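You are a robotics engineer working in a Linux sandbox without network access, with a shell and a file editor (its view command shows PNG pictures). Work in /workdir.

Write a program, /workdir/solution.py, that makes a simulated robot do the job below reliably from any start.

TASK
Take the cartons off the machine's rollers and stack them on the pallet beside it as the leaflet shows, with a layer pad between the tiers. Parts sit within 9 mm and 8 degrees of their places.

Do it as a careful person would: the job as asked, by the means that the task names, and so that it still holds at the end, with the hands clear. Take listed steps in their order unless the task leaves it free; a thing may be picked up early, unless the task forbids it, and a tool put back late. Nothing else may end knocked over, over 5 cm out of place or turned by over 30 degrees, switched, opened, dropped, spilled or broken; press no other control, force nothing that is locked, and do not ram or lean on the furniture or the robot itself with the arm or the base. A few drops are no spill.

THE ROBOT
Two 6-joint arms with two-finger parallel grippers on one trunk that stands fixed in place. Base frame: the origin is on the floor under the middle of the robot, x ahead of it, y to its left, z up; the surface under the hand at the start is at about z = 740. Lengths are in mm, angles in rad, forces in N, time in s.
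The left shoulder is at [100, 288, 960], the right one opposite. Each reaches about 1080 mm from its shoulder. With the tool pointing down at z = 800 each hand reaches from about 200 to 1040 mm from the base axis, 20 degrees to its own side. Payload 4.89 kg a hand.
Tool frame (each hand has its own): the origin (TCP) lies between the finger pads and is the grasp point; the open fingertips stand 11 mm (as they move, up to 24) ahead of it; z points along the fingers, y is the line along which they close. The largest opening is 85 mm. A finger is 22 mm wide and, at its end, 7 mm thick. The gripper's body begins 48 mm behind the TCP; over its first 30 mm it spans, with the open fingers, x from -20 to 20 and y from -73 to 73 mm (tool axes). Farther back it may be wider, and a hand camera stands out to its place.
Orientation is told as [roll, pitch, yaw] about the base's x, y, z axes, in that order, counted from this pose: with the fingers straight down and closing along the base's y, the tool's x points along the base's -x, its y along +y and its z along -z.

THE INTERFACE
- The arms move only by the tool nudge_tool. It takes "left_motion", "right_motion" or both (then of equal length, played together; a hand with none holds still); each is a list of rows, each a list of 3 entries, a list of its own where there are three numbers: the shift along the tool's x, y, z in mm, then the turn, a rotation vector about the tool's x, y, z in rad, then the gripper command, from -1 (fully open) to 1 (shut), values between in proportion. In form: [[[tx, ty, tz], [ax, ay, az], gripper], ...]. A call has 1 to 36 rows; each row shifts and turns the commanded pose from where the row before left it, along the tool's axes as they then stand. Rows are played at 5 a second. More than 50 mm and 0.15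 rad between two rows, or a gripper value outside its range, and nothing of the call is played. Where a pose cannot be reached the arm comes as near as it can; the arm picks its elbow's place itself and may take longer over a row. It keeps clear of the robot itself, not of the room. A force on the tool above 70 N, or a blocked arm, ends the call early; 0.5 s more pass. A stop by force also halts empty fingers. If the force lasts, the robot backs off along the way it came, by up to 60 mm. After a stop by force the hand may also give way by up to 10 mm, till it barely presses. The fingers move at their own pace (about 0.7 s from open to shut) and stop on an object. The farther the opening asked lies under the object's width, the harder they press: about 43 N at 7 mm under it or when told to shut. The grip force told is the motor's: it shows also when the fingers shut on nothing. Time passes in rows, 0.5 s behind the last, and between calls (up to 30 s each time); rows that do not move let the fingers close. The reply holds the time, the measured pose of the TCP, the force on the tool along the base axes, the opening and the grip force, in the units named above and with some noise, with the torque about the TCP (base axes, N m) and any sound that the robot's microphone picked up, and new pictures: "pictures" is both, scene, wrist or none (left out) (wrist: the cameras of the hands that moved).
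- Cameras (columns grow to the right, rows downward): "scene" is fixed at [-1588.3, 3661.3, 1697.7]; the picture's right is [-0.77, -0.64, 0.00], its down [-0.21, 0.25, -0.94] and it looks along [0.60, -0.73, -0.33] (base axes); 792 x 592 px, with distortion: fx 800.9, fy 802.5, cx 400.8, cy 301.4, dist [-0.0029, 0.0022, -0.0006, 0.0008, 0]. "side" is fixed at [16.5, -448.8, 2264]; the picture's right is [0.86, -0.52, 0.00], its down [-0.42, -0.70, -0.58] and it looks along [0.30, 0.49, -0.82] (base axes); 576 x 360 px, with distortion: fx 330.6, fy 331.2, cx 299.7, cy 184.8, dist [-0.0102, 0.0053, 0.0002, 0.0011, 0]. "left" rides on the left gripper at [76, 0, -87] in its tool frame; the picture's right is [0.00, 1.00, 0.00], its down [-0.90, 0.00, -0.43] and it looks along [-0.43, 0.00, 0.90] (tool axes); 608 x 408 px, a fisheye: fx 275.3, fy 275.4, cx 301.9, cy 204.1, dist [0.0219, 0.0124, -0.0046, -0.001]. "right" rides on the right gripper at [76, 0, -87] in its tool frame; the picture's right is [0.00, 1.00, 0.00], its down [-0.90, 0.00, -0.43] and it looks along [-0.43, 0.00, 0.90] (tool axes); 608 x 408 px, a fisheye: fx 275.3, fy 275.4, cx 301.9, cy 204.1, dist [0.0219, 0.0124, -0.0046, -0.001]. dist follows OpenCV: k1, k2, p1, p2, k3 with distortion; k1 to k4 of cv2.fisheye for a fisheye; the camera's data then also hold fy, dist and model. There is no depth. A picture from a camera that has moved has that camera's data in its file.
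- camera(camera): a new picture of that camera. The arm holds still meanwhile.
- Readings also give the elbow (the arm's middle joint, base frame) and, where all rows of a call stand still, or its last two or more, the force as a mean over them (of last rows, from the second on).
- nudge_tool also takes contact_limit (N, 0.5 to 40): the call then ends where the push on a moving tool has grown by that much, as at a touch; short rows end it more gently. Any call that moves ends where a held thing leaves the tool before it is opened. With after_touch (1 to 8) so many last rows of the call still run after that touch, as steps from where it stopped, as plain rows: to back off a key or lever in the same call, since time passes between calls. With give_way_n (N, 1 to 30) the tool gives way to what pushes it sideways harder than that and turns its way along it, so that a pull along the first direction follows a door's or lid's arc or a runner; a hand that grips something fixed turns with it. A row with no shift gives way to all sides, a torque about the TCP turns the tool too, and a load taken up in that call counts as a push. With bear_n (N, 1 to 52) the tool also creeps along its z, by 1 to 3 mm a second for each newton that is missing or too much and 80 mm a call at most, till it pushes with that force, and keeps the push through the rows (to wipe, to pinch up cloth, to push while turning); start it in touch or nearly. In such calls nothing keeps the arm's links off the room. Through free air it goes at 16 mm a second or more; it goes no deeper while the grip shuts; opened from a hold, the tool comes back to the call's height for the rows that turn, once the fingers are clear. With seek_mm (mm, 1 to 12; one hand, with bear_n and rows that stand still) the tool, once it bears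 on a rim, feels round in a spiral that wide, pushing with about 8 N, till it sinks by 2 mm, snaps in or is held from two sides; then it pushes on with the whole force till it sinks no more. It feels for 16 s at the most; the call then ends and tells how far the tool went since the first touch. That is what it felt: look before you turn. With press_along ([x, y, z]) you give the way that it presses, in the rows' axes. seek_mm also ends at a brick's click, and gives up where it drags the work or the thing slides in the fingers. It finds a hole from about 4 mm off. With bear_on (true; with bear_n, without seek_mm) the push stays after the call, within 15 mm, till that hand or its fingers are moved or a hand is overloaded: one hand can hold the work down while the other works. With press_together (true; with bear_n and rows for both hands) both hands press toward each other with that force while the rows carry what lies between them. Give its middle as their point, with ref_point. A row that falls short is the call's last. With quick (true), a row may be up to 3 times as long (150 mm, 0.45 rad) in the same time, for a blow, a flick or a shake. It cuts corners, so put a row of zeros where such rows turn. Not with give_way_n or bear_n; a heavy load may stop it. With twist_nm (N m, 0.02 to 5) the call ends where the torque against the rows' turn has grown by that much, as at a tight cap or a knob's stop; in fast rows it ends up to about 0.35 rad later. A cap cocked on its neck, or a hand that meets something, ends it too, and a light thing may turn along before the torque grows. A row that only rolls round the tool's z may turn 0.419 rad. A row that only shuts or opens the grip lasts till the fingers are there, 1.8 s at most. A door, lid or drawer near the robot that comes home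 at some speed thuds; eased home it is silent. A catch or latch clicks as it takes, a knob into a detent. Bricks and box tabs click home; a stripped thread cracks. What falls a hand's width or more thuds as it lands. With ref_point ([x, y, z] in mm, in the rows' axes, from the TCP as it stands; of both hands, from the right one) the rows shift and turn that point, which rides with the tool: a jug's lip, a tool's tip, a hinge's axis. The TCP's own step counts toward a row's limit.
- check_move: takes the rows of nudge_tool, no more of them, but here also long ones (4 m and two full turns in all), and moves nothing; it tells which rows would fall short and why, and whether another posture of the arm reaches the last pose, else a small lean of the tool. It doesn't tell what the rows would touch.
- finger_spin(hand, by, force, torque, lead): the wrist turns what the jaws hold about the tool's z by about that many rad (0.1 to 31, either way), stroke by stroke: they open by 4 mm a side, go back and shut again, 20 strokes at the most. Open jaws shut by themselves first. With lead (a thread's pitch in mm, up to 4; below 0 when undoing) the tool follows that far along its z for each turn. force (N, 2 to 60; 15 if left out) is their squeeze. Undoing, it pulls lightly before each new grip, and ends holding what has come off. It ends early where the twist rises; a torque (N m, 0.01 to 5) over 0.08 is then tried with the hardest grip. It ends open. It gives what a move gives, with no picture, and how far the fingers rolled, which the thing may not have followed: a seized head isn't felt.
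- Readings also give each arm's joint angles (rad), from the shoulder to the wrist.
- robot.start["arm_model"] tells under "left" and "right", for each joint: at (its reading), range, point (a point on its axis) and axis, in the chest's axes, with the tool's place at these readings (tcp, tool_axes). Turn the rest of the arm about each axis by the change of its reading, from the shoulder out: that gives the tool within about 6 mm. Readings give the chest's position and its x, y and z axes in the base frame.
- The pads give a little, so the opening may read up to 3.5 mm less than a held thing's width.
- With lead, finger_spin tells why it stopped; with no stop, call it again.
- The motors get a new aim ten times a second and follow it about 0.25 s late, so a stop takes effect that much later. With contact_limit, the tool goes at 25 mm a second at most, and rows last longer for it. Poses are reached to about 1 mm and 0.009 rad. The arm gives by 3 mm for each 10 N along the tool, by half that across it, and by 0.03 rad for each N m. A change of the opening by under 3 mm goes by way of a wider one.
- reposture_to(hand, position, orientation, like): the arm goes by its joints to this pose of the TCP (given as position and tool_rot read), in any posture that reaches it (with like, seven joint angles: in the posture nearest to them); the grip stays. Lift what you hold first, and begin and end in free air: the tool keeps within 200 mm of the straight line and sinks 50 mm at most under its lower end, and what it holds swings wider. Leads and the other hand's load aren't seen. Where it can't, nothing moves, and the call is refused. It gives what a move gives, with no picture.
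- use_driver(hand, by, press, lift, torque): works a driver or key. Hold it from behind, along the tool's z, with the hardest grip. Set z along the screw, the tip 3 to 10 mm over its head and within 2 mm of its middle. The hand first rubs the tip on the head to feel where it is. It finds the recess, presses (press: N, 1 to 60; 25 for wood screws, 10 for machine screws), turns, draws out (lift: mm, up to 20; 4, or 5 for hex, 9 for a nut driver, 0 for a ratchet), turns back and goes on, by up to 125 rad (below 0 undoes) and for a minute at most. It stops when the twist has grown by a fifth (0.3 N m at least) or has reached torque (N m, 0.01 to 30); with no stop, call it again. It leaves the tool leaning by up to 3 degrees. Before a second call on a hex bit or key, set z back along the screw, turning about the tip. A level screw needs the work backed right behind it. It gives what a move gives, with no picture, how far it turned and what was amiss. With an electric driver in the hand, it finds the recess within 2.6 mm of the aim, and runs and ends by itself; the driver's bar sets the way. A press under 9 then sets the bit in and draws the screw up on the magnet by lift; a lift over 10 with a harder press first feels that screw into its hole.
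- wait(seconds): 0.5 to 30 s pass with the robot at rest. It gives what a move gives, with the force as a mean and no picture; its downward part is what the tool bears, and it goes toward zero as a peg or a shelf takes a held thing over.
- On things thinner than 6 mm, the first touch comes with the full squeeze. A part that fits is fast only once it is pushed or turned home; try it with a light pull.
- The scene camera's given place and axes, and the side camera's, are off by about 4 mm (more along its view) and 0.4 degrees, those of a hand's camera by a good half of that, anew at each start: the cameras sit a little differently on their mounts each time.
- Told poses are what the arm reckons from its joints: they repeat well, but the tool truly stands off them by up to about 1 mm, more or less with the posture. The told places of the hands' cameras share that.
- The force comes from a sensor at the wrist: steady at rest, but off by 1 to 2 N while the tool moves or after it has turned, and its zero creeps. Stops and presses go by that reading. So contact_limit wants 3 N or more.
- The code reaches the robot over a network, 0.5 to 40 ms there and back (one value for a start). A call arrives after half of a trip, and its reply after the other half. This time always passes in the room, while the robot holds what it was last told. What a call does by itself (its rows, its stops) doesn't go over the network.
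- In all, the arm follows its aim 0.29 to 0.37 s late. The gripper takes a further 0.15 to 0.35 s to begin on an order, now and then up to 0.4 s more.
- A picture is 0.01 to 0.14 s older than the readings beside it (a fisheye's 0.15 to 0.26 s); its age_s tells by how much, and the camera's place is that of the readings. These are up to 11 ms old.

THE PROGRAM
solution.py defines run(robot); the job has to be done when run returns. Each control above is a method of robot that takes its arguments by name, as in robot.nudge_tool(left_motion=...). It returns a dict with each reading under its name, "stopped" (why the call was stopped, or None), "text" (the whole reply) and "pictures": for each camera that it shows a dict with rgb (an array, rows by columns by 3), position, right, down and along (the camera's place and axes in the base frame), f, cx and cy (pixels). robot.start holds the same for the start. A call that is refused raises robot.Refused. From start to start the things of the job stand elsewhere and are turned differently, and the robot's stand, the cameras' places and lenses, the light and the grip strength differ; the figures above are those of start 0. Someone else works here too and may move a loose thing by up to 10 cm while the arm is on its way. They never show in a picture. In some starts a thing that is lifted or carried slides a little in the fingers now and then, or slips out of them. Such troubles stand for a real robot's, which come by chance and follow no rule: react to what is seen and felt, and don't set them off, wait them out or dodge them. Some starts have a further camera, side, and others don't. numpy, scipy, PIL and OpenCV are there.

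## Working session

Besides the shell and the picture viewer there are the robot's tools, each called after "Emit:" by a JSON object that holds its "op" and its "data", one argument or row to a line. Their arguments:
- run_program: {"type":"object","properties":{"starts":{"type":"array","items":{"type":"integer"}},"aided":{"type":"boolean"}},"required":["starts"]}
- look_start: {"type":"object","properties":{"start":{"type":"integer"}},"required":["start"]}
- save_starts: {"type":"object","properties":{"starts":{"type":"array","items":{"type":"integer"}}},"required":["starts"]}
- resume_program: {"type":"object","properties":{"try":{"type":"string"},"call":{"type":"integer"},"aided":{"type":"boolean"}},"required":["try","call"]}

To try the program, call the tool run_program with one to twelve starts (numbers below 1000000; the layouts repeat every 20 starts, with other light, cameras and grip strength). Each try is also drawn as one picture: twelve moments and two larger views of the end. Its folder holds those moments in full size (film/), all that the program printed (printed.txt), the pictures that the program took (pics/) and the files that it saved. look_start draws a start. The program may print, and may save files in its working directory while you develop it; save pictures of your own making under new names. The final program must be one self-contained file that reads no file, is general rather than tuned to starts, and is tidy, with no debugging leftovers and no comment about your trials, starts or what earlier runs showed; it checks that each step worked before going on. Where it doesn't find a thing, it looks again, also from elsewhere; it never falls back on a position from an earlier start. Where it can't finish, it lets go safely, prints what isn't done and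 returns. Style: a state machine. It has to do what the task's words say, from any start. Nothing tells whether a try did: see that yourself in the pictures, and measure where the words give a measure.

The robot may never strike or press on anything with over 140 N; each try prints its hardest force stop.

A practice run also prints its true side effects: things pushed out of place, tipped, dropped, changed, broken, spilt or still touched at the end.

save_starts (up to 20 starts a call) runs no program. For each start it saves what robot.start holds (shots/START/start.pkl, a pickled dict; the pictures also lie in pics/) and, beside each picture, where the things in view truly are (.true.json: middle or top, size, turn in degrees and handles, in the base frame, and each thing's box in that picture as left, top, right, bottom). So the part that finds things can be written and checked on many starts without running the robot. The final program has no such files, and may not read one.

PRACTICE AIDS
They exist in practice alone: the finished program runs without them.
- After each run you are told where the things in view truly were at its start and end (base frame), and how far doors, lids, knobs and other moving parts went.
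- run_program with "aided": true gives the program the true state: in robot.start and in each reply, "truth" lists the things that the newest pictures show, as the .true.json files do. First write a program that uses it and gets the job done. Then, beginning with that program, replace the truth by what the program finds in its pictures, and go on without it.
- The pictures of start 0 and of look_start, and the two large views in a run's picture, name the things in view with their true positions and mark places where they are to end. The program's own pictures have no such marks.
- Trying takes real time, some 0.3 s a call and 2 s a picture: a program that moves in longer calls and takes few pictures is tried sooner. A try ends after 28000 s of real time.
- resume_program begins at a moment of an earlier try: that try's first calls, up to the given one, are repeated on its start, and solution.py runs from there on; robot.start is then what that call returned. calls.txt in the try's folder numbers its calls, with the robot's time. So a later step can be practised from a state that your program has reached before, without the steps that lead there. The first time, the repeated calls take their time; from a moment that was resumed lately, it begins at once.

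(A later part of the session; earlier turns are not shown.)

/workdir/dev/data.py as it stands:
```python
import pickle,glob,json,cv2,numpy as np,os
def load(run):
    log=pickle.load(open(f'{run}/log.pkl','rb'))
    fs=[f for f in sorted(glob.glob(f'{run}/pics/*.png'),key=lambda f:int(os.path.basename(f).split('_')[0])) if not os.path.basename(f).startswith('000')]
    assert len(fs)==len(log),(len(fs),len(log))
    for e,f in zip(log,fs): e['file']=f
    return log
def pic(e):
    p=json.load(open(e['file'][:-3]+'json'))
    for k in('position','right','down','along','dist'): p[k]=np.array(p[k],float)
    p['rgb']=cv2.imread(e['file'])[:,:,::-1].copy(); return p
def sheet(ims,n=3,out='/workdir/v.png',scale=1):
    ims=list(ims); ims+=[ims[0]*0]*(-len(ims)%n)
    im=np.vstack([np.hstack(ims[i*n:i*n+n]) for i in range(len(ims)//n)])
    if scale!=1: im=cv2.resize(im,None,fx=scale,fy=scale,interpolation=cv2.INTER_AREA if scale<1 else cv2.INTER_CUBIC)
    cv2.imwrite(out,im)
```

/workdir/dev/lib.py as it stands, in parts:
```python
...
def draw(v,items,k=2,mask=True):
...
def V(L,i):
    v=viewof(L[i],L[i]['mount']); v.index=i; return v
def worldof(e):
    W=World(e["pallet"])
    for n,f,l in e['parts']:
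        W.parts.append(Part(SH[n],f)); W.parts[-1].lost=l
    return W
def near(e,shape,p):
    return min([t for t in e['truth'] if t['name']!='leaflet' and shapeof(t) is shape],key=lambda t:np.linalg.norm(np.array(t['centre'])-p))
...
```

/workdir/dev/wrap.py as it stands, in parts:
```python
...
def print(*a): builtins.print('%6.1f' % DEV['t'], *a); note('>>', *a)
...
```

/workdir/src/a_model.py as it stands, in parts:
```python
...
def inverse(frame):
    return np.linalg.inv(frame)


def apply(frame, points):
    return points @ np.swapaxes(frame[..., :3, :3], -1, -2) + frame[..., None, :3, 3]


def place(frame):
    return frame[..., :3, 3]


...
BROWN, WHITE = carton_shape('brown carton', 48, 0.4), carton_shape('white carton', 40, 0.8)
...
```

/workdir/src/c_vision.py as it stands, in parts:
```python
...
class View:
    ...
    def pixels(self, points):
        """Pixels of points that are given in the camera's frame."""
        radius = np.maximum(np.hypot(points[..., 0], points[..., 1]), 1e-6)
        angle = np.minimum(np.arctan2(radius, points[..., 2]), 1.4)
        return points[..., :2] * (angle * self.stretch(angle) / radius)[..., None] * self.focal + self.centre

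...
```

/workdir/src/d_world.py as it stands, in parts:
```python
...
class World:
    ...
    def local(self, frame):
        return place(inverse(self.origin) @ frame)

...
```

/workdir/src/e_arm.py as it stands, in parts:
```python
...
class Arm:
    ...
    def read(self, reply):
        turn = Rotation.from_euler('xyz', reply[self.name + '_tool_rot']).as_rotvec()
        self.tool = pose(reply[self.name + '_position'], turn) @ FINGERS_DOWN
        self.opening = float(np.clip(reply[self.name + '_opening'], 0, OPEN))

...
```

View /workdir/runs/017_start137/film.png

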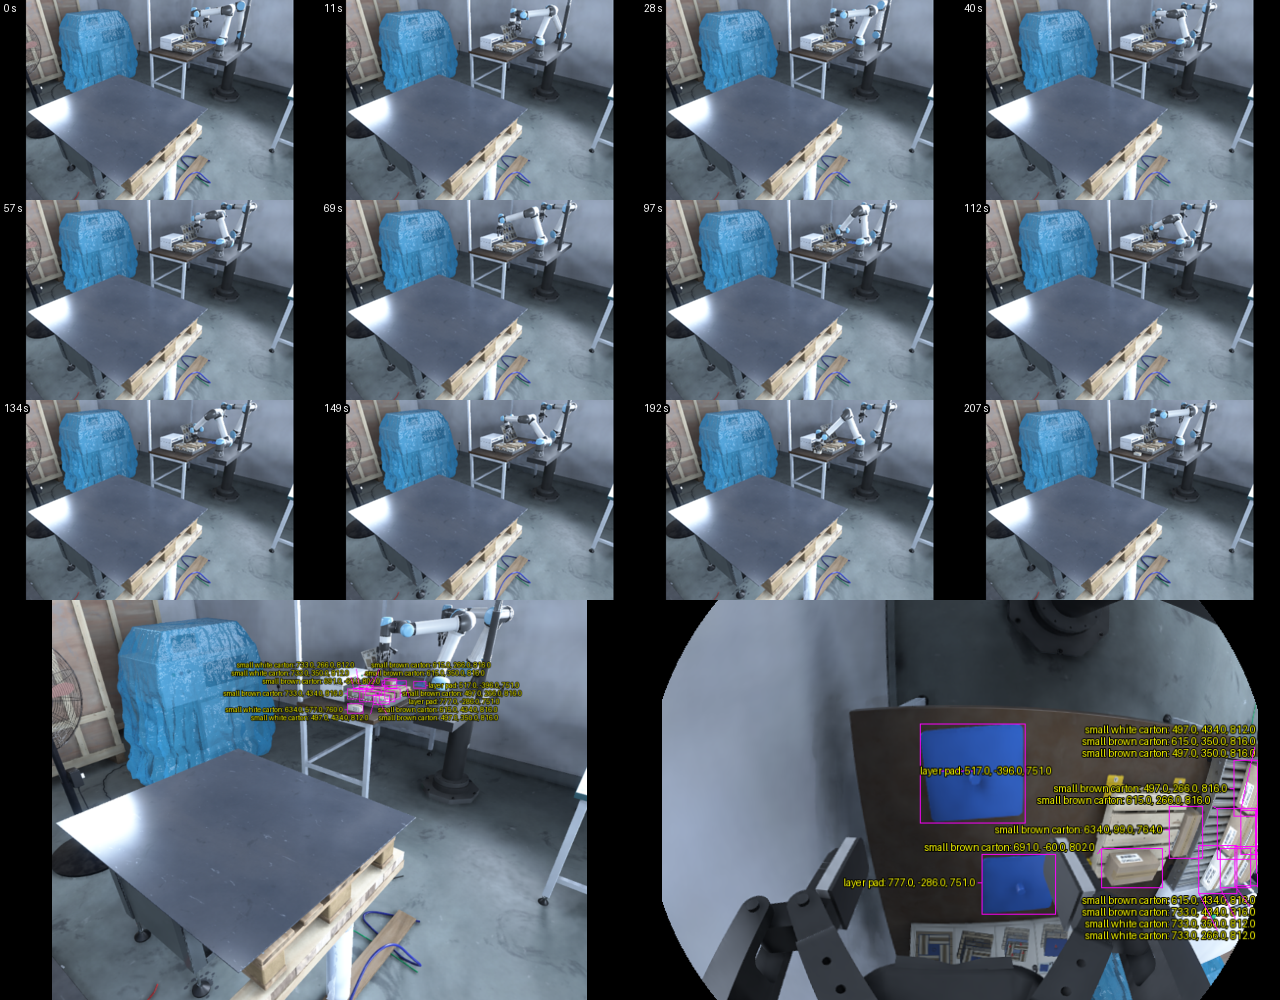

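```bash
cd /workdir && grep -v "follow \[[0-9, ]*\] \(brown\|white\|pad\)" runs/017_start139/out.txt | cut -c1-220 | sed -n '28,135p'
```

```text
 146.9 RELEASE call 98 cpu 27
 149.7 INSPECT call 100 cpu 27
 150.7 CHOOSE call 102 cpu 27
 150.7   plan left brown [-139.   298.7  816. ] yaw 1 tilt 0 hold [ 0.  0. 10.] open 68.0 lean 0.00 0.00 yaw 0.02 -1.57 -> brown [-57.  27. 802.] yaw -90 tilt 0
 150.7 APPROACH call 103 cpu 27
 155.7 GRASP call 106 cpu 27
 163.0   hold 25 1.2 [ 1.1  0.3 10.3] pitch -0.2 err [-1.7  0.7 -0. ] yaw -0.1 tilt 1/0
 163.0 CARRY call 111 cpu 28
 166.9 FORCED DROP 2 brown [-137.4  348.   867.6] yaw -0 tilt 0
 168.2 >> The brown carton slipped out of the fingers.
 168.2 RECOVER call 114 cpu 28
 169.6 CHOOSE call 116 cpu 28
 169.6 SEARCH call 116 cpu 28
 187.7   search [26, 27, 28, 29] brown carton ('15.8', 'brown [-137.9  318.8  818.1] yaw 33 tilt 91', 'cl 0.54/67', 'err [-0.8 -0.1  1.1] yaw 32.7 tilt 91/90')
 187.7 CHOOSE call 132 cpu 37
 200.1   plan left brown [-137.9  318.8  818.1] yaw 10 tilt 91 hold [10.   0.  50.1] open 18.0 lean 0.00 0.00 yaw 0.01 0.01 -> brown [-137.9  303.8  818.1] yaw 10 tilt 91 [0. 0. 0.] [0. 0. 0.] [  0.1 -15.    0. ]
 200.1 APPROACH call 133 cpu 43
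 211.9 CHOOSE call 136 cpu 44
 215.3   plan left brown [-144.4  318.3  818.1] yaw 10 tilt 91 hold [10.   0.  50.1] open 18.0 lean 0.00 0.00 yaw 0.00 0.00 -> brown [-144.4  303.3  818.1] yaw 10 tilt 91 [0. 0. 0.] [0. 0. 0.] [  0. -15.   0.]
 215.3 APPROACH call 137 cpu 50
 227.2 DRAG call 140 cpu 50
 234.8 CHOOSE call 144 cpu 50
 234.8 SEARCH call 144 cpu 50
 252.7   search [32, 33, 34, 35] brown carton ('25.5', 'brown [-136.9  305.   817.2] yaw 36 tilt 89', 'cl 0.56/73', 'err [-0.8  0.1  0.2] yaw 36.3 tilt 89/90')
 252.7 CHOOSE call 160 cpu 59
 265.5   plan left brown [-136.9  305.   817.1] yaw 34 tilt 89 hold [ 0.  0. 27.] open 66.0 lean 0.75 0.81 yaw 0.01 -1.57 -> brown [-120.  610.  795.] yaw 0 tilt 90
 265.5 APPROACH call 162 cpu 60
 271.4 GRASP call 165 cpu 60
 278.7   hold 37 2.0 [ 1.8 -0.3 26.7] pitch -44.1 err [-1.4 -0.3  1.9] yaw 46.1 tilt 89/90
 278.7 CARRY call 170 cpu 61
 285.9   hold 38 4.9 [ 1.8 -0.6 23.6] pitch -48.0 err [-1.   4.1  0.6] yaw 86.0 tilt 91/90
 285.9 >> The brown carton has slid in the fingers.
 285.9 CARRY call 174 cpu 62
 288.8   hold 39 0.4 [ 1.8 -0.7 23.5] pitch -47.6 err [-0.6  3.5  1.7] yaw 81.3 tilt 90/89
 288.8   target brown [-120.  610.  795.] yaw 0 tilt 90 lean 0.74
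 288.8 SET_DOWN call 178 cpu 63
 291.9 >> The brown carton touched 4 mm early.
 293.8   hold 40 1.6 [ 1.6 -0.7 24. ] pitch -46.1 err [-1.4  3.6  1.3] yaw 78.5 tilt 90/89
 293.8   dz 18.8
 293.8 CARRY call 182 cpu 63
 297.0   hold 41 1.5 [ 0.8 -0.7 24.8] pitch -45.1 err [-0.9  2.4  0.8] yaw 79.2 tilt 90/89
 297.0   target brown [-120.  610.  795.] yaw 0 tilt 90 lean 0.78
 297.0 SET_DOWN call 186 cpu 64
 300.2   dz 1.7
 300.2 RELEASE call 187 cpu 64
 303.0 INSPECT call 189 cpu 64
 304.0 CHOOSE call 191 cpu 64
 304.0 SEARCH call 191 cpu 64
 324.5   search [43, 44, 45, 46] brown carton ('30.0', 'brown [-120.4  608.9  796. ] yaw -179 tilt 90', 'cl 0.66/67', 'err [-0.7  0.   1. ] yaw 89.6 tilt 90/90')
 324.5 CHOOSE call 207 cpu 71
 324.5   plan left brown [-120.5  608.9  795.9] yaw -179 tilt 90 hold [ 0.  0. 15.] open 68.0 lean 0.00 0.00 yaw 0.01 0.00 -> brown [-120.  610.  795.] yaw -180 tilt 90
 324.5 APPROACH call 208 cpu 72
 336.8 GRASP call 211 cpu 72
 342.8 >> The fingers did not close on the brown carton.
 345.8 CHOOSE call 216 cpu 72
 345.8 SEARCH call 216 cpu 72
 363.4   search [48, 49, 50, 51] brown carton ('29.1', 'brown [-120.8  609.2  795.7] yaw 180 tilt 90', 'cl 0.64/67', 'err [-1.1  0.3  0.7] yaw -43.1 tilt 90/90')
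 363.4 CHOOSE call 232 cpu 79
 363.4   plan left brown [-120.8  609.2  795.8] yaw 180 tilt 90 hold [ 0.  0. 15.] open 68.0 lean 0.00 0.00 yaw -0.00 0.00 -> brown [-120.  610.  795.] yaw -180 tilt 90
 363.4 APPROACH call 233 cpu 79
 375.9 GRASP call 236 cpu 79
 382.1 >> The fingers did not close on the brown carton.
 384.9 CHOOSE call 241 cpu 79
 384.9 SEARCH call 241 cpu 79
 402.5   search [53, 54, 55, 56] brown carton ('29.0', 'brown [-120.8  609.8  795.6] yaw 180 tilt 90', 'cl 0.64/67', 'err [-1.2 -0.2  0.6] yaw 73.6 tilt 90/90')
 402.5 CHOOSE call 257 cpu 86
 402.5   plan left brown [-120.8  609.8  795.8] yaw 180 tilt 90 hold [ 0.  0. 15.] open 68.0 lean 0.00 0.00 yaw -0.01 0.00 -> brown [-120.  610.  795.] yaw -180 tilt 90
 402.5 APPROACH call 258 cpu 87
 414.8 GRASP call 261 cpu 87
 420.7 >> The fingers did not close on the brown carton.
 423.6 CHOOSE call 266 cpu 87
 423.6 SEARCH call 266 cpu 87
 441.1   search [58, 59, 60, 61] brown carton ('28.7', 'brown [-120.8  609.8  795.5] yaw 179 tilt 90', 'cl 0.64/67', 'err [-1.1 -0.1  0.5] yaw -45.1 tilt 90/90')
 441.1 CHOOSE call 282 cpu 93
 441.1   plan left brown [-120.8  609.8  795.5] yaw 179 tilt 90 hold [ 0.  0. 15.] open 68.0 lean 0.00 0.00 yaw -0.02 0.00 -> brown [-120.  610.  795.] yaw -180 tilt 90
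 441.1 APPROACH call 283 cpu 94
 453.1 GRASP call 286 cpu 94
 459.3 >> The fingers did not close on the brown carton.
 462.6 CHOOSE call 291 cpu 94
 462.6 SEARCH call 291 cpu 94
 480.2   search [63, 64, 65, 66] brown carton ('28.6', 'brown [-121.   609.9  795.8] yaw 178 tilt 90', 'cl 0.64/67', 'err [-1.4  0.   0.8] yaw -44.8 tilt 90/90')
 480.2 CHOOSE call 307 cpu 101
 480.2   plan left brown [-121.   609.9  795.7] yaw 178 tilt 90 hold [-0.  0. 15.] open 68.0 lean 0.00 0.00 yaw -0.03 0.00 -> brown [-120.  610.  795.] yaw -180 tilt 90
 480.2 APPROACH call 308 cpu 101
 492.6 GRASP call 311 cpu 102
 498.6 >> The fingers did not close on the brown carton.
 501.6 CHOOSE call 316 cpu 102
 501.6 SEARCH call 316 cpu 102
 519.3   search [68, 69, 70, 71] brown carton ('28.9', 'brown [-121.   610.   795.8] yaw 178 tilt 90', 'cl 0.64/68', 'err [-1.3  0.1  0.8] yaw -7.5 tilt 90/90')
 519.3 CHOOSE call 332 cpu 108
 519.3   plan left brown [-121.   610.   795.7] yaw 177 tilt 90 hold [ 0. -0. 15.] open 68.0 lean 0.00 0.00 yaw -0.04 0.00 -> brown [-120.  610.  795.] yaw -180 tilt 90
 519.3 APPROACH call 333 cpu 109
 531.4 GRASP call 336 cpu 109
 537.5 >> The fingers did not close on the brown carton.
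 540.4 CHOOSE call 341 cpu 109
 540.4 SEARCH call 341 cpu 109
 558.3   search [73, 74, 75, 76] brown carton ('28.9', 'brown [-121.2  610.3  795.6] yaw 177 tilt 90', 'cl 0.64/68', 'err [-0.5  0.4  0.6] yaw -30.8 tilt 90/90')
 558.3 CHOOSE call 357 cpu 116
 558.3   plan left brown [-121.2  610.3  795.6] yaw 177 tilt 90 hold [ 0.  0. 15.] open 68.0 lean 0.00 0.00 yaw -0.05 0.00 -> brown [-120.  610.  795.] yaw -180 tilt 90
 558.3 APPROACH call 358 cpu 116
 570.5 GRASP call 361 cpu 116
 576.5 >> The fingers did not close on the brown carton.
 579.8 CHOOSE call 366 cpu 116
 579.8 SEARCH call 366 cpu 116
 597.8   search [78, 79, 80, 81] brown carton ('29.5', 'brown [-121.1  610.3  796. ] yaw 177 tilt 90', 'cl 0.65/67', 'err [-0.4  0.4  1. ] yaw 12.1 tilt 90/90')
 597.8 CHOOSE call 382 cpu 123
 597.8   plan left brown [-121.1  610.3  795.9] yaw 177 tilt 90 hold [ 0. -0. 15.] open 68.0 lean 0.00 0.00 yaw -0.05 0.00 -> brown [-120.  610.  795.] yaw -180 tilt 90
 597.8 APPROACH call 383 cpu 124
```

```bash
cd /workdir && cat > /tmp/a.py <<'E'
exec(open('/workdir/dev/lib.py').read())
L=load('runs/017_start139')
def found(i):
    e=L[i]; return e['parts']
ims=[]
for i in (32,33,34,35,43,44,45,46):
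    v=V(L,i); j=36 if i<40 else 47
    W=worldof(L[j]); p=min(W.parts,key=lambda p:np.linalg.norm(W.local(p.frame)[:2]-((-137,305) if i<40 else (-120,610))))
    im=draw(v,[(p.shape,p.frame)],k=2,mask=False)
    c=(v.pixels(apply(inverse(v.frame),place(p.frame)[None]))[0]*2).astype(int)
    raw=cv2.resize(v.rgb[:,:,::-1].astype(np.uint8),None,fx=2,fy=2,interpolation=cv2.INTER_CUBIC)
    def crop(a): 
        a=cv2.copyMakeBorder(a,200,200,200,200,0); return a[c[1]+50:c[1]+350,c[0]+50:c[0]+350]
    ims.append(np.vstack([crop(raw),crop(im)]))
    print(i,p.frame[:3,:3].round(2).tolist())
cv2.imwrite('v.png',np.vstack([np.hstack(ims[:4]),np.hstack(ims[4:])]))
print(near(L[47],BROWN,place(p.frame)))
E
OMP_NUM_THREADS=1 python3 /tmp/a.py; grep -n "" runs/017_start139/calls.txt | sed -n '211,216p' | cut -c1-300
```

```text
32 [[1.0, -0.01, 0.01], [0.01, 0.02, -1.0], [0.01, 1.0, 0.02]]
33 [[1.0, -0.01, 0.01], [0.01, 0.02, -1.0], [0.01, 1.0, 0.02]]
34 [[1.0, -0.01, 0.01], [0.01, 0.02, -1.0], [0.01, 1.0, 0.02]]
35 [[1.0, -0.01, 0.01], [0.01, 0.02, -1.0], [0.01, 1.0, 0.02]]
43 [[-0.0, 0.01, -1.0], [-0.0, -1.0, -0.01], [-1.0, 0.0, 0.0]]
44 [[-0.0, 0.01, -1.0], [-0.0, -1.0, -0.01], [-1.0, 0.0, 0.0]]
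45 [[-0.0, 0.01, -1.0], [-0.0, -1.0, -0.01], [-1.0, 0.0, 0.0]]
46 [[-0.0, 0.01, -1.0], [-0.0, -1.0, -0.01], [-1.0, 0.0, 0.0]]
{'name': 'small brown carton', 'centre': [414.0, 577.0, 795.0], 'size': [110.0, 50.0, 48.0], 'yaw': 91.0, 'tilt': 90, 'foot_top_z': [740.0, 850.0]}
211:211 336.9 s camera
212:212 337.9 s nudge_tool
213:213 340.8 s nudge_tool
214:214 342.8 s nudge_tool
215:215 344.3 s nudge_tool
216:216 345.8 s nudge_tool
```

View /workdir/v.png

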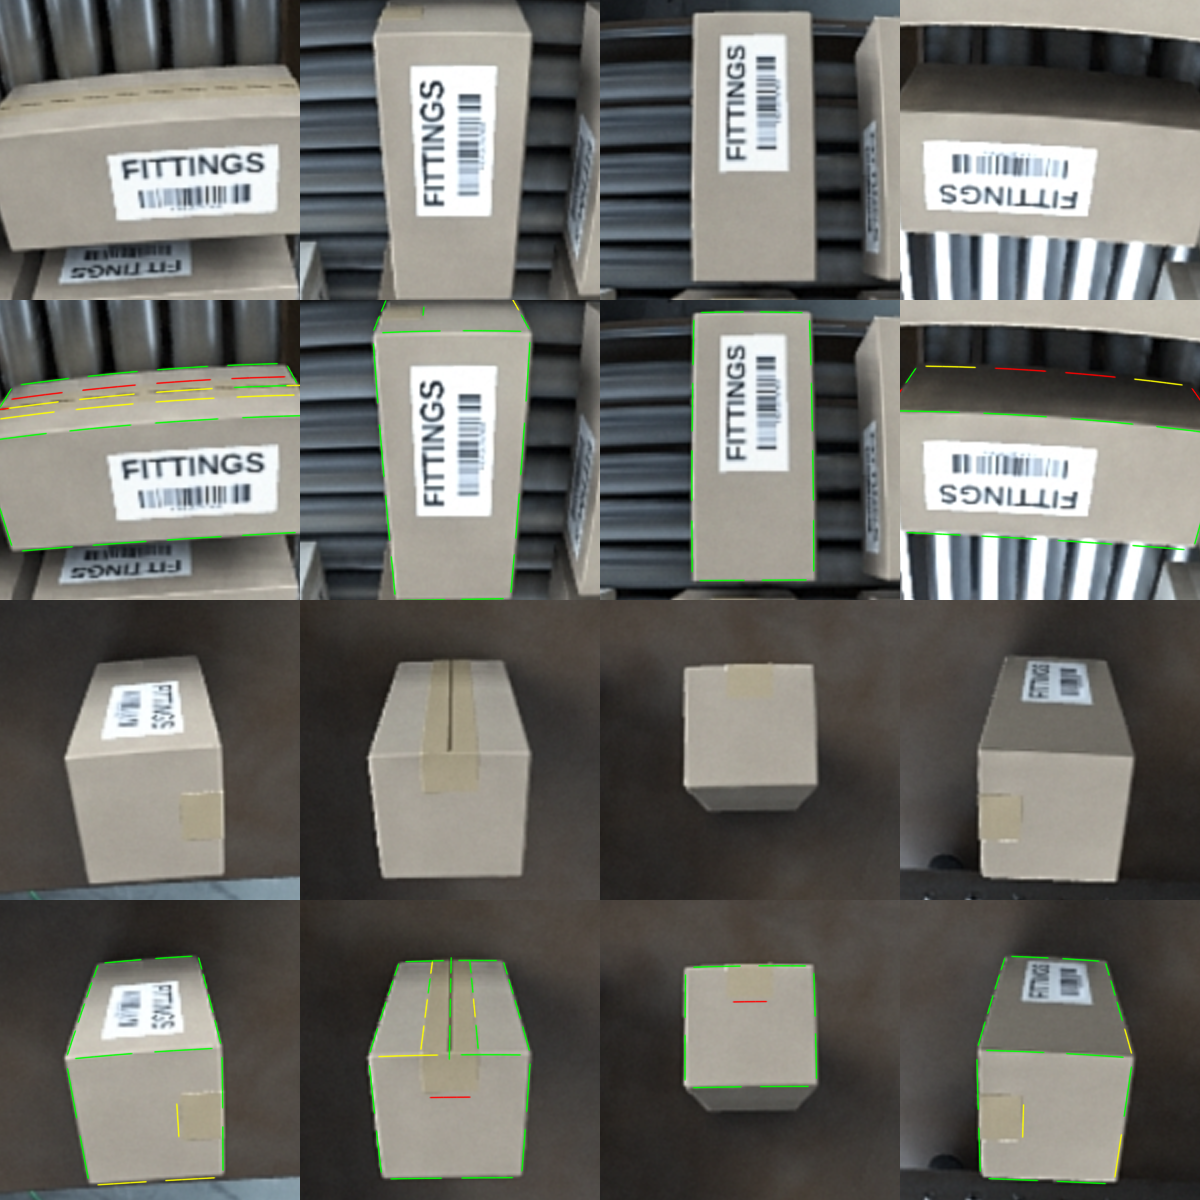

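```bash
cd /workdir && cat > solution.py <<'E'
def run(robot):
    print(robot.start['text'])
    r=robot.wait(seconds=0.5); print(r['text'])
    r=robot.wait(seconds=1); print(r['text'])
    robot.camera(camera='left')
E
grep -v "follow \[[0-9, ]*\] \(brown\|white\|pad\)" runs/017_start139/out.txt | cut -c1-220 | sed -n '135,330p' | grep -v "^ *[0-9.]* \(CHOOSE\|APPROACH\|GRASP\|CARRY\|SET_DOWN\|RELEASE\|INSPECT\|SEARCH\) call"
```

```text
 616.2 >> The fingers did not close on the brown carton.
 637.0   search [83, 84, 85, 86] brown carton ('22.6', 'brown [-121.4  610.7  795.7] yaw -3 tilt 90', 'cl 0.63/57', 'err [-0.7  0.7  0.7] yaw -54.1 tilt 90/90')
 637.0   plan left brown [-121.4  610.6  795.4] yaw -3 tilt 90 hold [ 0. -0. 10.] open 68.0 lean 0.90 0.67 yaw -0.06 0.00 -> brown [-80. 610. 764.] yaw 0 tilt 0
 656.5   hold 88 0.5 [0.1 0.  9.7] pitch 38.0 err [-1.6  0.   1.3] yaw 2.1 tilt 90/90
 661.9   hold 89 1.5 [-0.9 -0.   8.7] pitch 37.7 err [-1.8  0.4  0.3] yaw -0.6 tilt 1/179
 661.9   target brown [-80. 610. 764.] yaw 0 tilt 0 lean 0.66
 665.3   dz 0.7
 669.1   plan left brown [-20.  298.2 816. ] yaw -180 tilt 0 hold [ 0.  0. 10.] open 68.0 lean 0.00 0.00 yaw 0.00 -1.57 -> brown [-57.  27. 802.] yaw 90 tilt 0
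 681.0   hold 92 1.1 [-0.6  0.5 10.2] pitch 0.7 err [-1.5  1.1  0.3] yaw -0.3 tilt 1/0
 687.5   hold 93 1.9 [-0.3  0.1  9. ] pitch -0.7 err [0.1 2.1 1.5] yaw 0.2 tilt 1/0
 692.3   hold 94 1.4 [-0.7 -0.3 10. ] pitch 0.2 err [-0.2  1.6  0.3] yaw 0.3 tilt 1/1
 692.3   target brown [-57.  27. 802.] yaw 90 tilt 0 lean 0.01
 697.5   dz 0.8
 701.4   plan left brown [-138.5  383.1  816. ] yaw 1 tilt 0 hold [-14.   0.  10.] open 68.0 lean 0.00 0.00 yaw 0.03 0.00 -> brown [ 27.  57. 802.] yaw 0 tilt 0
 714.0   hold 97 0.8 [-13.5   0.3   9.9] pitch -0.3 err [-1.8  0.3  0.1] yaw 0.2 tilt 1/0
 720.1   hold 98 0.5 [-13.6   0.1  10.4] pitch -0.2 err [ 0.2  1.6 -0.7] yaw 0.4 tilt 0/1
 727.2   hold 99 1.6 [-13.2   0.5   9.1] pitch 0.6 err [-1.6  0.6  0.6] yaw -0.4 tilt 1/1
 727.2   target brown [ 27.  57. 802.] yaw 0 tilt 0 lean 0.01
 732.5   dz 1.3
 736.4 CHECK_LAYER call 469 cpu 140
 745.4   plan right pad [ -98.8 -231.8  741.5] yaw 89 tilt 0 hold [ 0.  0. 28.] open 50.0 lean 0.00 0.00 yaw -0.02 0.00 -> pad [  0.    0.  827.5] yaw 90 tilt 0
 756.9   hold 103 0.5 [ 0.2  0.1 28.1] pitch -0.2 err [-0.5 -0.3  0.2] yaw -0.0 tilt 0/0
 762.5   hold 104 0.6 [-0.1 -0.1 28.3] pitch -0.5 err [0.1 0.  0.9] yaw -0.0 tilt 1/0
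 762.5   target pad [  0.    0.  827.5] yaw 90 tilt 0 lean 0.01
 766.3   dz 0.0
 770.1 CHECK_LAYER call 492 cpu 144
 777.6   plan left brown [-20.4 382.5 816. ] yaw 2 tilt 0 hold [ 0.  0. 10.] open 68.0 lean 0.00 0.00 yaw 0.03 -1.57 -> brown [-57. -27. 853.] yaw -90 tilt 0
 786.0 >> The fingers touched something on the way to the brown carton.
 804.7   search [108, 109, 110, 111] brown carton ('44.0', 'brown [-83.2 404.4 816. ] yaw 1 tilt 0', 'cl 0.62/111', 'err [-0.2  0.5  0. ] yaw 0.0 tilt 0/0')
 804.7 CHECK_LAYER call 520 cpu 152
 817.0   plan left brown [-19.7 466.4 816. ] yaw -178 tilt 0 hold [14.  0. 10.] open 68.0 lean 0.00 0.00 yaw 0.03 -1.57 -> brown [-57. -27. 853.] yaw 90 tilt 0
 831.4   hold 114 1.8 [14.9  1.   9. ] pitch -0.7 err [-1.   1.2  0.6] yaw -0.3 tilt 1/0
 837.5   hold 115 1.2 [14.1  0.3  9.5] pitch -0.9 err [0.2 0.1 0.8] yaw -0.2 tilt 0/1
 842.1   hold 116 3.2 [16.7 -0.1  8.7] pitch 0.4 err [-0.5  2.5  1.2] yaw -0.1 tilt 2/1
 842.1 >> The brown carton has slid in the fingers.
 845.3   hold 117 0.8 [16.4 -0.7  8.7] pitch 0.5 err [-0.7  2.3  1.2] yaw 0.2 tilt 0/1
 845.3   target brown [-57. -27. 853.] yaw 90 tilt 0 lean 0.02
 848.6   dz 2.1
 852.5   plan left brown [-83.8 404.6 816. ] yaw 1 tilt 0 hold [25.  0. 10.] open 68.0 lean 0.00 0.00 yaw 0.02 0.00 -> brown [ 27. -57. 853.] yaw 0 tilt 0
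 865.5   hold 120 2.2 [26.5  0.4 10.2] pitch 1.4 err [-2.   0.7  0.2] yaw 0.0 tilt 1/0
 871.8   hold 121 2.8 [25.5 -0.1 10.5] pitch -1.1 err [0.4 1.4 0.2] yaw 0.1 tilt 3/2
 879.3   hold 122 1.7 [26.   0.6  9.8] pitch 0.1 err [-1.5  0.4  0.3] yaw 0.0 tilt 2/2
 879.3   target brown [ 27. -57. 853.] yaw 0 tilt 0 lean 0.01
 884.6   dz 1.1
 888.4   plan left brown [ 98.4 466.5 816. ] yaw 1 tilt 0 hold [ 0.  0. 10.] open 68.0 lean 0.00 0.00 yaw 0.02 -1.57 -> brown [ 57.  27. 853.] yaw -90 tilt 0
 901.6   hold 125 1.5 [1.2 0.6 9.8] pitch 0.3 err [-1.8  0.7  0.6] yaw 0.3 tilt 1/0
 908.3 FORCED DROP 7 brown [ 19.4 131.1 835.4] yaw -0 tilt 0
 909.6 >> The brown carton slipped out of the fingers.
 909.6 RECOVER call 584 cpu 163
 928.2   search [126, 127, 128, 129] brown carton None
 953.9   search [130, 131, 132, 133] brown carton None
 978.6   search [134, 135, 136, 137] brown carton None
1004.4   search [138, 139, 140, 141] brown carton None
1029.0   search [142, 143, 144, 145] brown carton None
1055.2   search [146, 147, 148, 149] brown carton None
1078.9   search [150, 151, 152, 153] brown carton None
1106.3   search [154, 155, 156, 157] brown carton None
1130.9   search [158, 159, 160, 161] brown carton None
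1158.5   search [162, 163, 164, 165] brown carton None
1158.5   follow [162, 163, 164, 165] NONE brown [-79.1 610.2 764. ] yaw 1 tilt 0 cl 0.36/106 err [-0.5  0.4  0. ] yaw 0.0 tilt 0/180
1158.5   search [162, 163, 164, 165] brown carton None
1186.2   search [166, 167, 168, 169] brown carton ('29.5', 'brown [-79.1 610.3 764.4] yaw 1 tilt 179', 'cl 0.65/65', 'err [-0.5  0.5  0.4] yaw 0.2 tilt 179/180')
1186.2   search [166, 167, 168, 169] brown carton None
1217.9   search [170, 171, 172, 173] brown carton None
1242.2   search [174, 175, 176, 177] brown carton None
1242.2 FINISH call 797 cpu 239
1242.2 >> Not done, because a brown carton was not found: only 7 of the 12 cartons and 2 pads are in their places.
```

Emit:
{"op": "resume_program", "data": {
  "try": "017_start139",
  "call": 214,
  "aided": true
}}

```text
start 139: the program ran to its end; ended at 345 s after 3 calls; force stops 0; side effects: tier2 carton3 is still touched; picture: runs/018_start139/film.png
truly, at the start (base frame, mm): small brown carton middle [397.0, 182.0, 816.0], turned 0.0 degrees; small brown carton middle [633.0, 182.0, 816.0], turned 1.0 degrees; small brown carton middle [515.0, 434.0, 816.0], turned 1.0 degrees; small brown carton middle [397.0, 350.0, 816.0], turned 1.0 degrees; layer pad middle [436.0, -263.0, 751.0], turned 179.0 degrees; small brown carton middle [633.0, 434.0, 816.0], turned 1.0 degrees; small brown carton middle [515.0, 350.0, 816.0], turned 1.0 degrees; small brown carton middle [397.0, 266.0, 816.0], turned 1.0 degrees; small brown carton middle [515.0, 266.0, 816.0], turned 0.0 degrees; layer pad middle [664.0, -320.0, 751.0], turned 85.0 degrees; small white carton middle [397.0, 434.0, 812.0], turned 1.0 degrees; small white carton middle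 [515.0, 182.0, 812.0], turned 1.0 degrees; small white carton middle [633.0, 350.0, 812.0], turned 0.0 degrees; small white carton middle [633.0, 266.0, 812.0], turned -1.0 degrees; small pallet middle [535.0, -32.0, 759.0], turned -90.0 degrees
truly, at the end (base frame, mm): small brown carton middle [591.0, -61.0, 802.0], turned -90.0 degrees; small brown carton middle [509.0, -89.0, 802.0], turned 0.0 degrees; small brown carton middle [515.0, 434.0, 816.0], turned 1.0 degrees; small brown carton middle [397.0, 350.0, 816.0], turned 1.0 degrees; layer pad middle [436.0, -263.0, 751.0], turned 179.0 degrees; small brown carton middle [633.0, 434.0, 816.0], turned 1.0 degrees; small brown carton middle [515.0, 350.0, 816.0], turned 1.0 degrees; small brown carton middle [414.0, 577.0, 795.0], turned 18.0 degrees; small brown carton middle [515.0, 266.0, 816.0], turned 0.0 degrees; layer pad middle [664.0, -320.0, 751.0], turned 85.0 degrees; small white carton middle [397.0, 434.0, 812.0], turned 1.0 degrees; small white carton middle [515.0, 182.0, 812.0], turned 1.0 degrees; small white carton middle [633.0, 350.0, 812.0], turned 0.0 degrees; small white carton middle [633.0, 266.0, 812.0], turned -1.0 degrees
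t: 342.8
left_position: [412.6, 576.7, 811.4]
left_tool_rot: [-0.002, 0.002, 0.005]
left_force: [-0.5, -0.2, 2.5]
left_mean force: [-0.42, -0.31, 1.72]
left_moment: [-0.04, 0.0, 0.0]
left_opening: 60.1
left_grip_force: 26.5
left_joint angles: [-0.773, 0.115, 0.0, 2.449, 2.562, 1.569, -0.768]
left_elbow: [100.0, 448.9, 1382.0]
right_position: [430.2, -422.6, 1089.9]
right_tool_rot: [0.001, 0.0, 0.0]
right_force: [0.3, 0.1, -0.1]
right_mean force: [0.25, 0.32, -0.03]
right_moment: [-0.01, 0.04, 0.0]
right_opening: 85.0
right_grip_force: 0.0
right_joint angles: [-0.379, -0.351, 0.0, 1.991, 1.641, 1.569, -0.377]
right_elbow: [-73.0, -360.1, 1359.1]
left joints allow a turn about the tool's z of: [2.269, -3.84]
chest position: [-0.2, -0.0, 959.9]
chest axes: [[1.0, 0.0, 0.0001], [0.0, 1.0, 0.0001], [-0.0001, -0.0001, 1.0]]
t: 343.8
left_position: [412.6, 576.7, 811.4]
left_tool_rot: [-0.002, 0.002, 0.005]
left_force: [-0.4, -0.3, 2.5]
left_mean force: [-0.52, -0.32, 2.47]
left_moment: [-0.01, 0.0, -0.01]
left_opening: 60.1
left_grip_force: 26.5
left_joint angles: [-0.773, 0.115, 0.0, 2.449, 2.562, 1.569, -0.768]
left_elbow: [100.0, 448.9, 1382.0]
right_position: [430.2, -422.6, 1089.9]
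right_tool_rot: [0.001, 0.0, 0.0]
right_force: [0.2, 0.3, -0.3]
right_mean force: [0.22, 0.33, -0.16]
right_moment: [-0.02, 0.03, 0.01]
right_opening: 85.0
right_grip_force: 0.0
right_joint angles: [-0.379, -0.351, 0.0, 1.991, 1.641, 1.569, -0.377]
right_elbow: [-73.0, -360.1, 1359.1]
chest position: [-0.2, -0.0, 959.9]
chest axes: [[1.0, 0.0, 0.0001], [0.0, 1.0, 0.0001], [-0.0001, -0.0001, 1.0]]
t: 345.4
left_position: [412.7, 576.7, 811.4]
left_tool_rot: [-0.002, 0.002, 0.005]
left_force: [-0.2, -0.5, 2.5]
left_mean force: [-0.46, -0.32, 2.45]
left_moment: [0.01, 0.03, -0.02]
left_opening: 60.1
left_grip_force: 27.0
left_joint angles: [-0.773, 0.115, 0.0, 2.449, 2.562, 1.569, -0.768]
left_elbow: [100.0, 448.9, 1382.0]
right_position: [430.2, -422.6, 1089.9]
right_tool_rot: [0.001, 0.0, 0.0]
right_force: [0.1, 0.5, -0.2]
right_mean force: [0.11, 0.37, -0.09]
right_moment: [-0.05, 0.02, 0.02]
right_opening: 85.0
right_grip_force: 0.0
right_joint angles: [-0.379, -0.351, 0.0, 1.991, 1.641, 1.569, -0.377]
right_elbow: [-73.0, -360.1, 1359.1]
chest position: [-0.2, -0.0, 959.9]
chest axes: [[1.0, 0.0, 0.0001], [0.0, 1.0, 0.0001], [-0.0001, -0.0001, 1.0]]
```

```bash
cd /workdir
cat > /tmp/a.py <<'E'
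exec(open('/workdir/dev/lib.py').read())
ims=[]
for run,ids,p in (('runs/017_start139',(126,127,128,129),(555,101,773)),('runs/017_start134',None,(756,-31,846))):
    L=load(run)
    if ids is None:
        i0=[i for i,e in enumerate(L) if e['tag']=='SEARCH'][0]; ids=range(i0,i0+4); print(ids)
    for i in ids:
        v=V(L,i)
        c=(v.pixels(apply(inverse(v.frame),np.array([p],float)))[0]*2).astype(int)
        raw=cv2.resize(v.rgb[:,:,::-1].astype(np.uint8),None,fx=2,fy=2,interpolation=cv2.INTER_CUBIC)
        a=cv2.copyMakeBorder(raw,300,300,300,300,0); ims.append(cv2.resize(a[c[1]+50:c[1]+550,c[0]+50:c[0]+550],(350,350)))
    print(near(L[i],BROWN,p))
cv2.imwrite('v.png',np.vstack([np.hstack(ims[:4]),np.hstack(ims[4:])]))
E
OMP_NUM_THREADS=1 python3 /tmp/a.py; grep -v "follow \[[0-9, ]*\] \(brown\|white\|pad\)" runs/017_start134/out.txt | cut -c1-220 | grep -A40 FORCED | head -30
```

```text
{'name': 'small brown carton', 'centre': [555.0, 101.0, 773.0], 'size': [110.0, 50.0, 48.0], 'yaw': 1.0, 'tilt': 12, 'foot_top_z': [740.0, 806.0]}
range(31, 35)
{'name': 'small brown carton', 'centre': [756.0, -31.0, 846.0], 'size': [110.0, 50.0, 48.0], 'yaw': -2.0, 'tilt': 32, 'foot_top_z': [796.0, 895.0]}
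 198.4 FORCED DROP 3 brown [  0.4   0.9 873.7] yaw -180 tilt 46
 199.6 >> The brown carton slipped out of the fingers.
 199.6 RECOVER call 136 cpu 33
 200.8 CHOOSE call 138 cpu 33
 200.8 SEARCH call 138 cpu 33
 218.0   search [31, 32, 33, 34] brown carton None
 218.0   follow [31, 32, 33, 34] NONE brown [ 57.1 -28.1 802. ] yaw 90 tilt 0 cl 0.24/112 err [-1.4 -0.1  0. ] yaw 2.2 tilt 0/0
 218.0   search [31, 32, 33, 34] brown carton None
 249.4   search [35, 36, 37, 38] brown carton None
 274.4   search [39, 40, 41, 42] brown carton None
 300.0   search [43, 44, 45, 46] brown carton None
 329.7   search [47, 48, 49, 50] brown carton None
 356.5   search [51, 52, 53, 54] brown carton None
 383.6   search [55, 56, 57, 58] brown carton None
 411.2   search [59, 60, 61, 62] brown carton None
 435.6   search [63, 64, 65, 66] brown carton None
 463.1   search [67, 68, 69, 70] brown carton None
 486.5   search [71, 72, 73, 74] brown carton None
 513.0   search [75, 76, 77, 78] brown carton None
 538.1   search [79, 80, 81, 82] brown carton None
 538.1 FINISH call 352 cpu 115
 538.1 >> Not done, because a brown carton was not found: only 2 of the 12 cartons and 2 pads are in their places.
```

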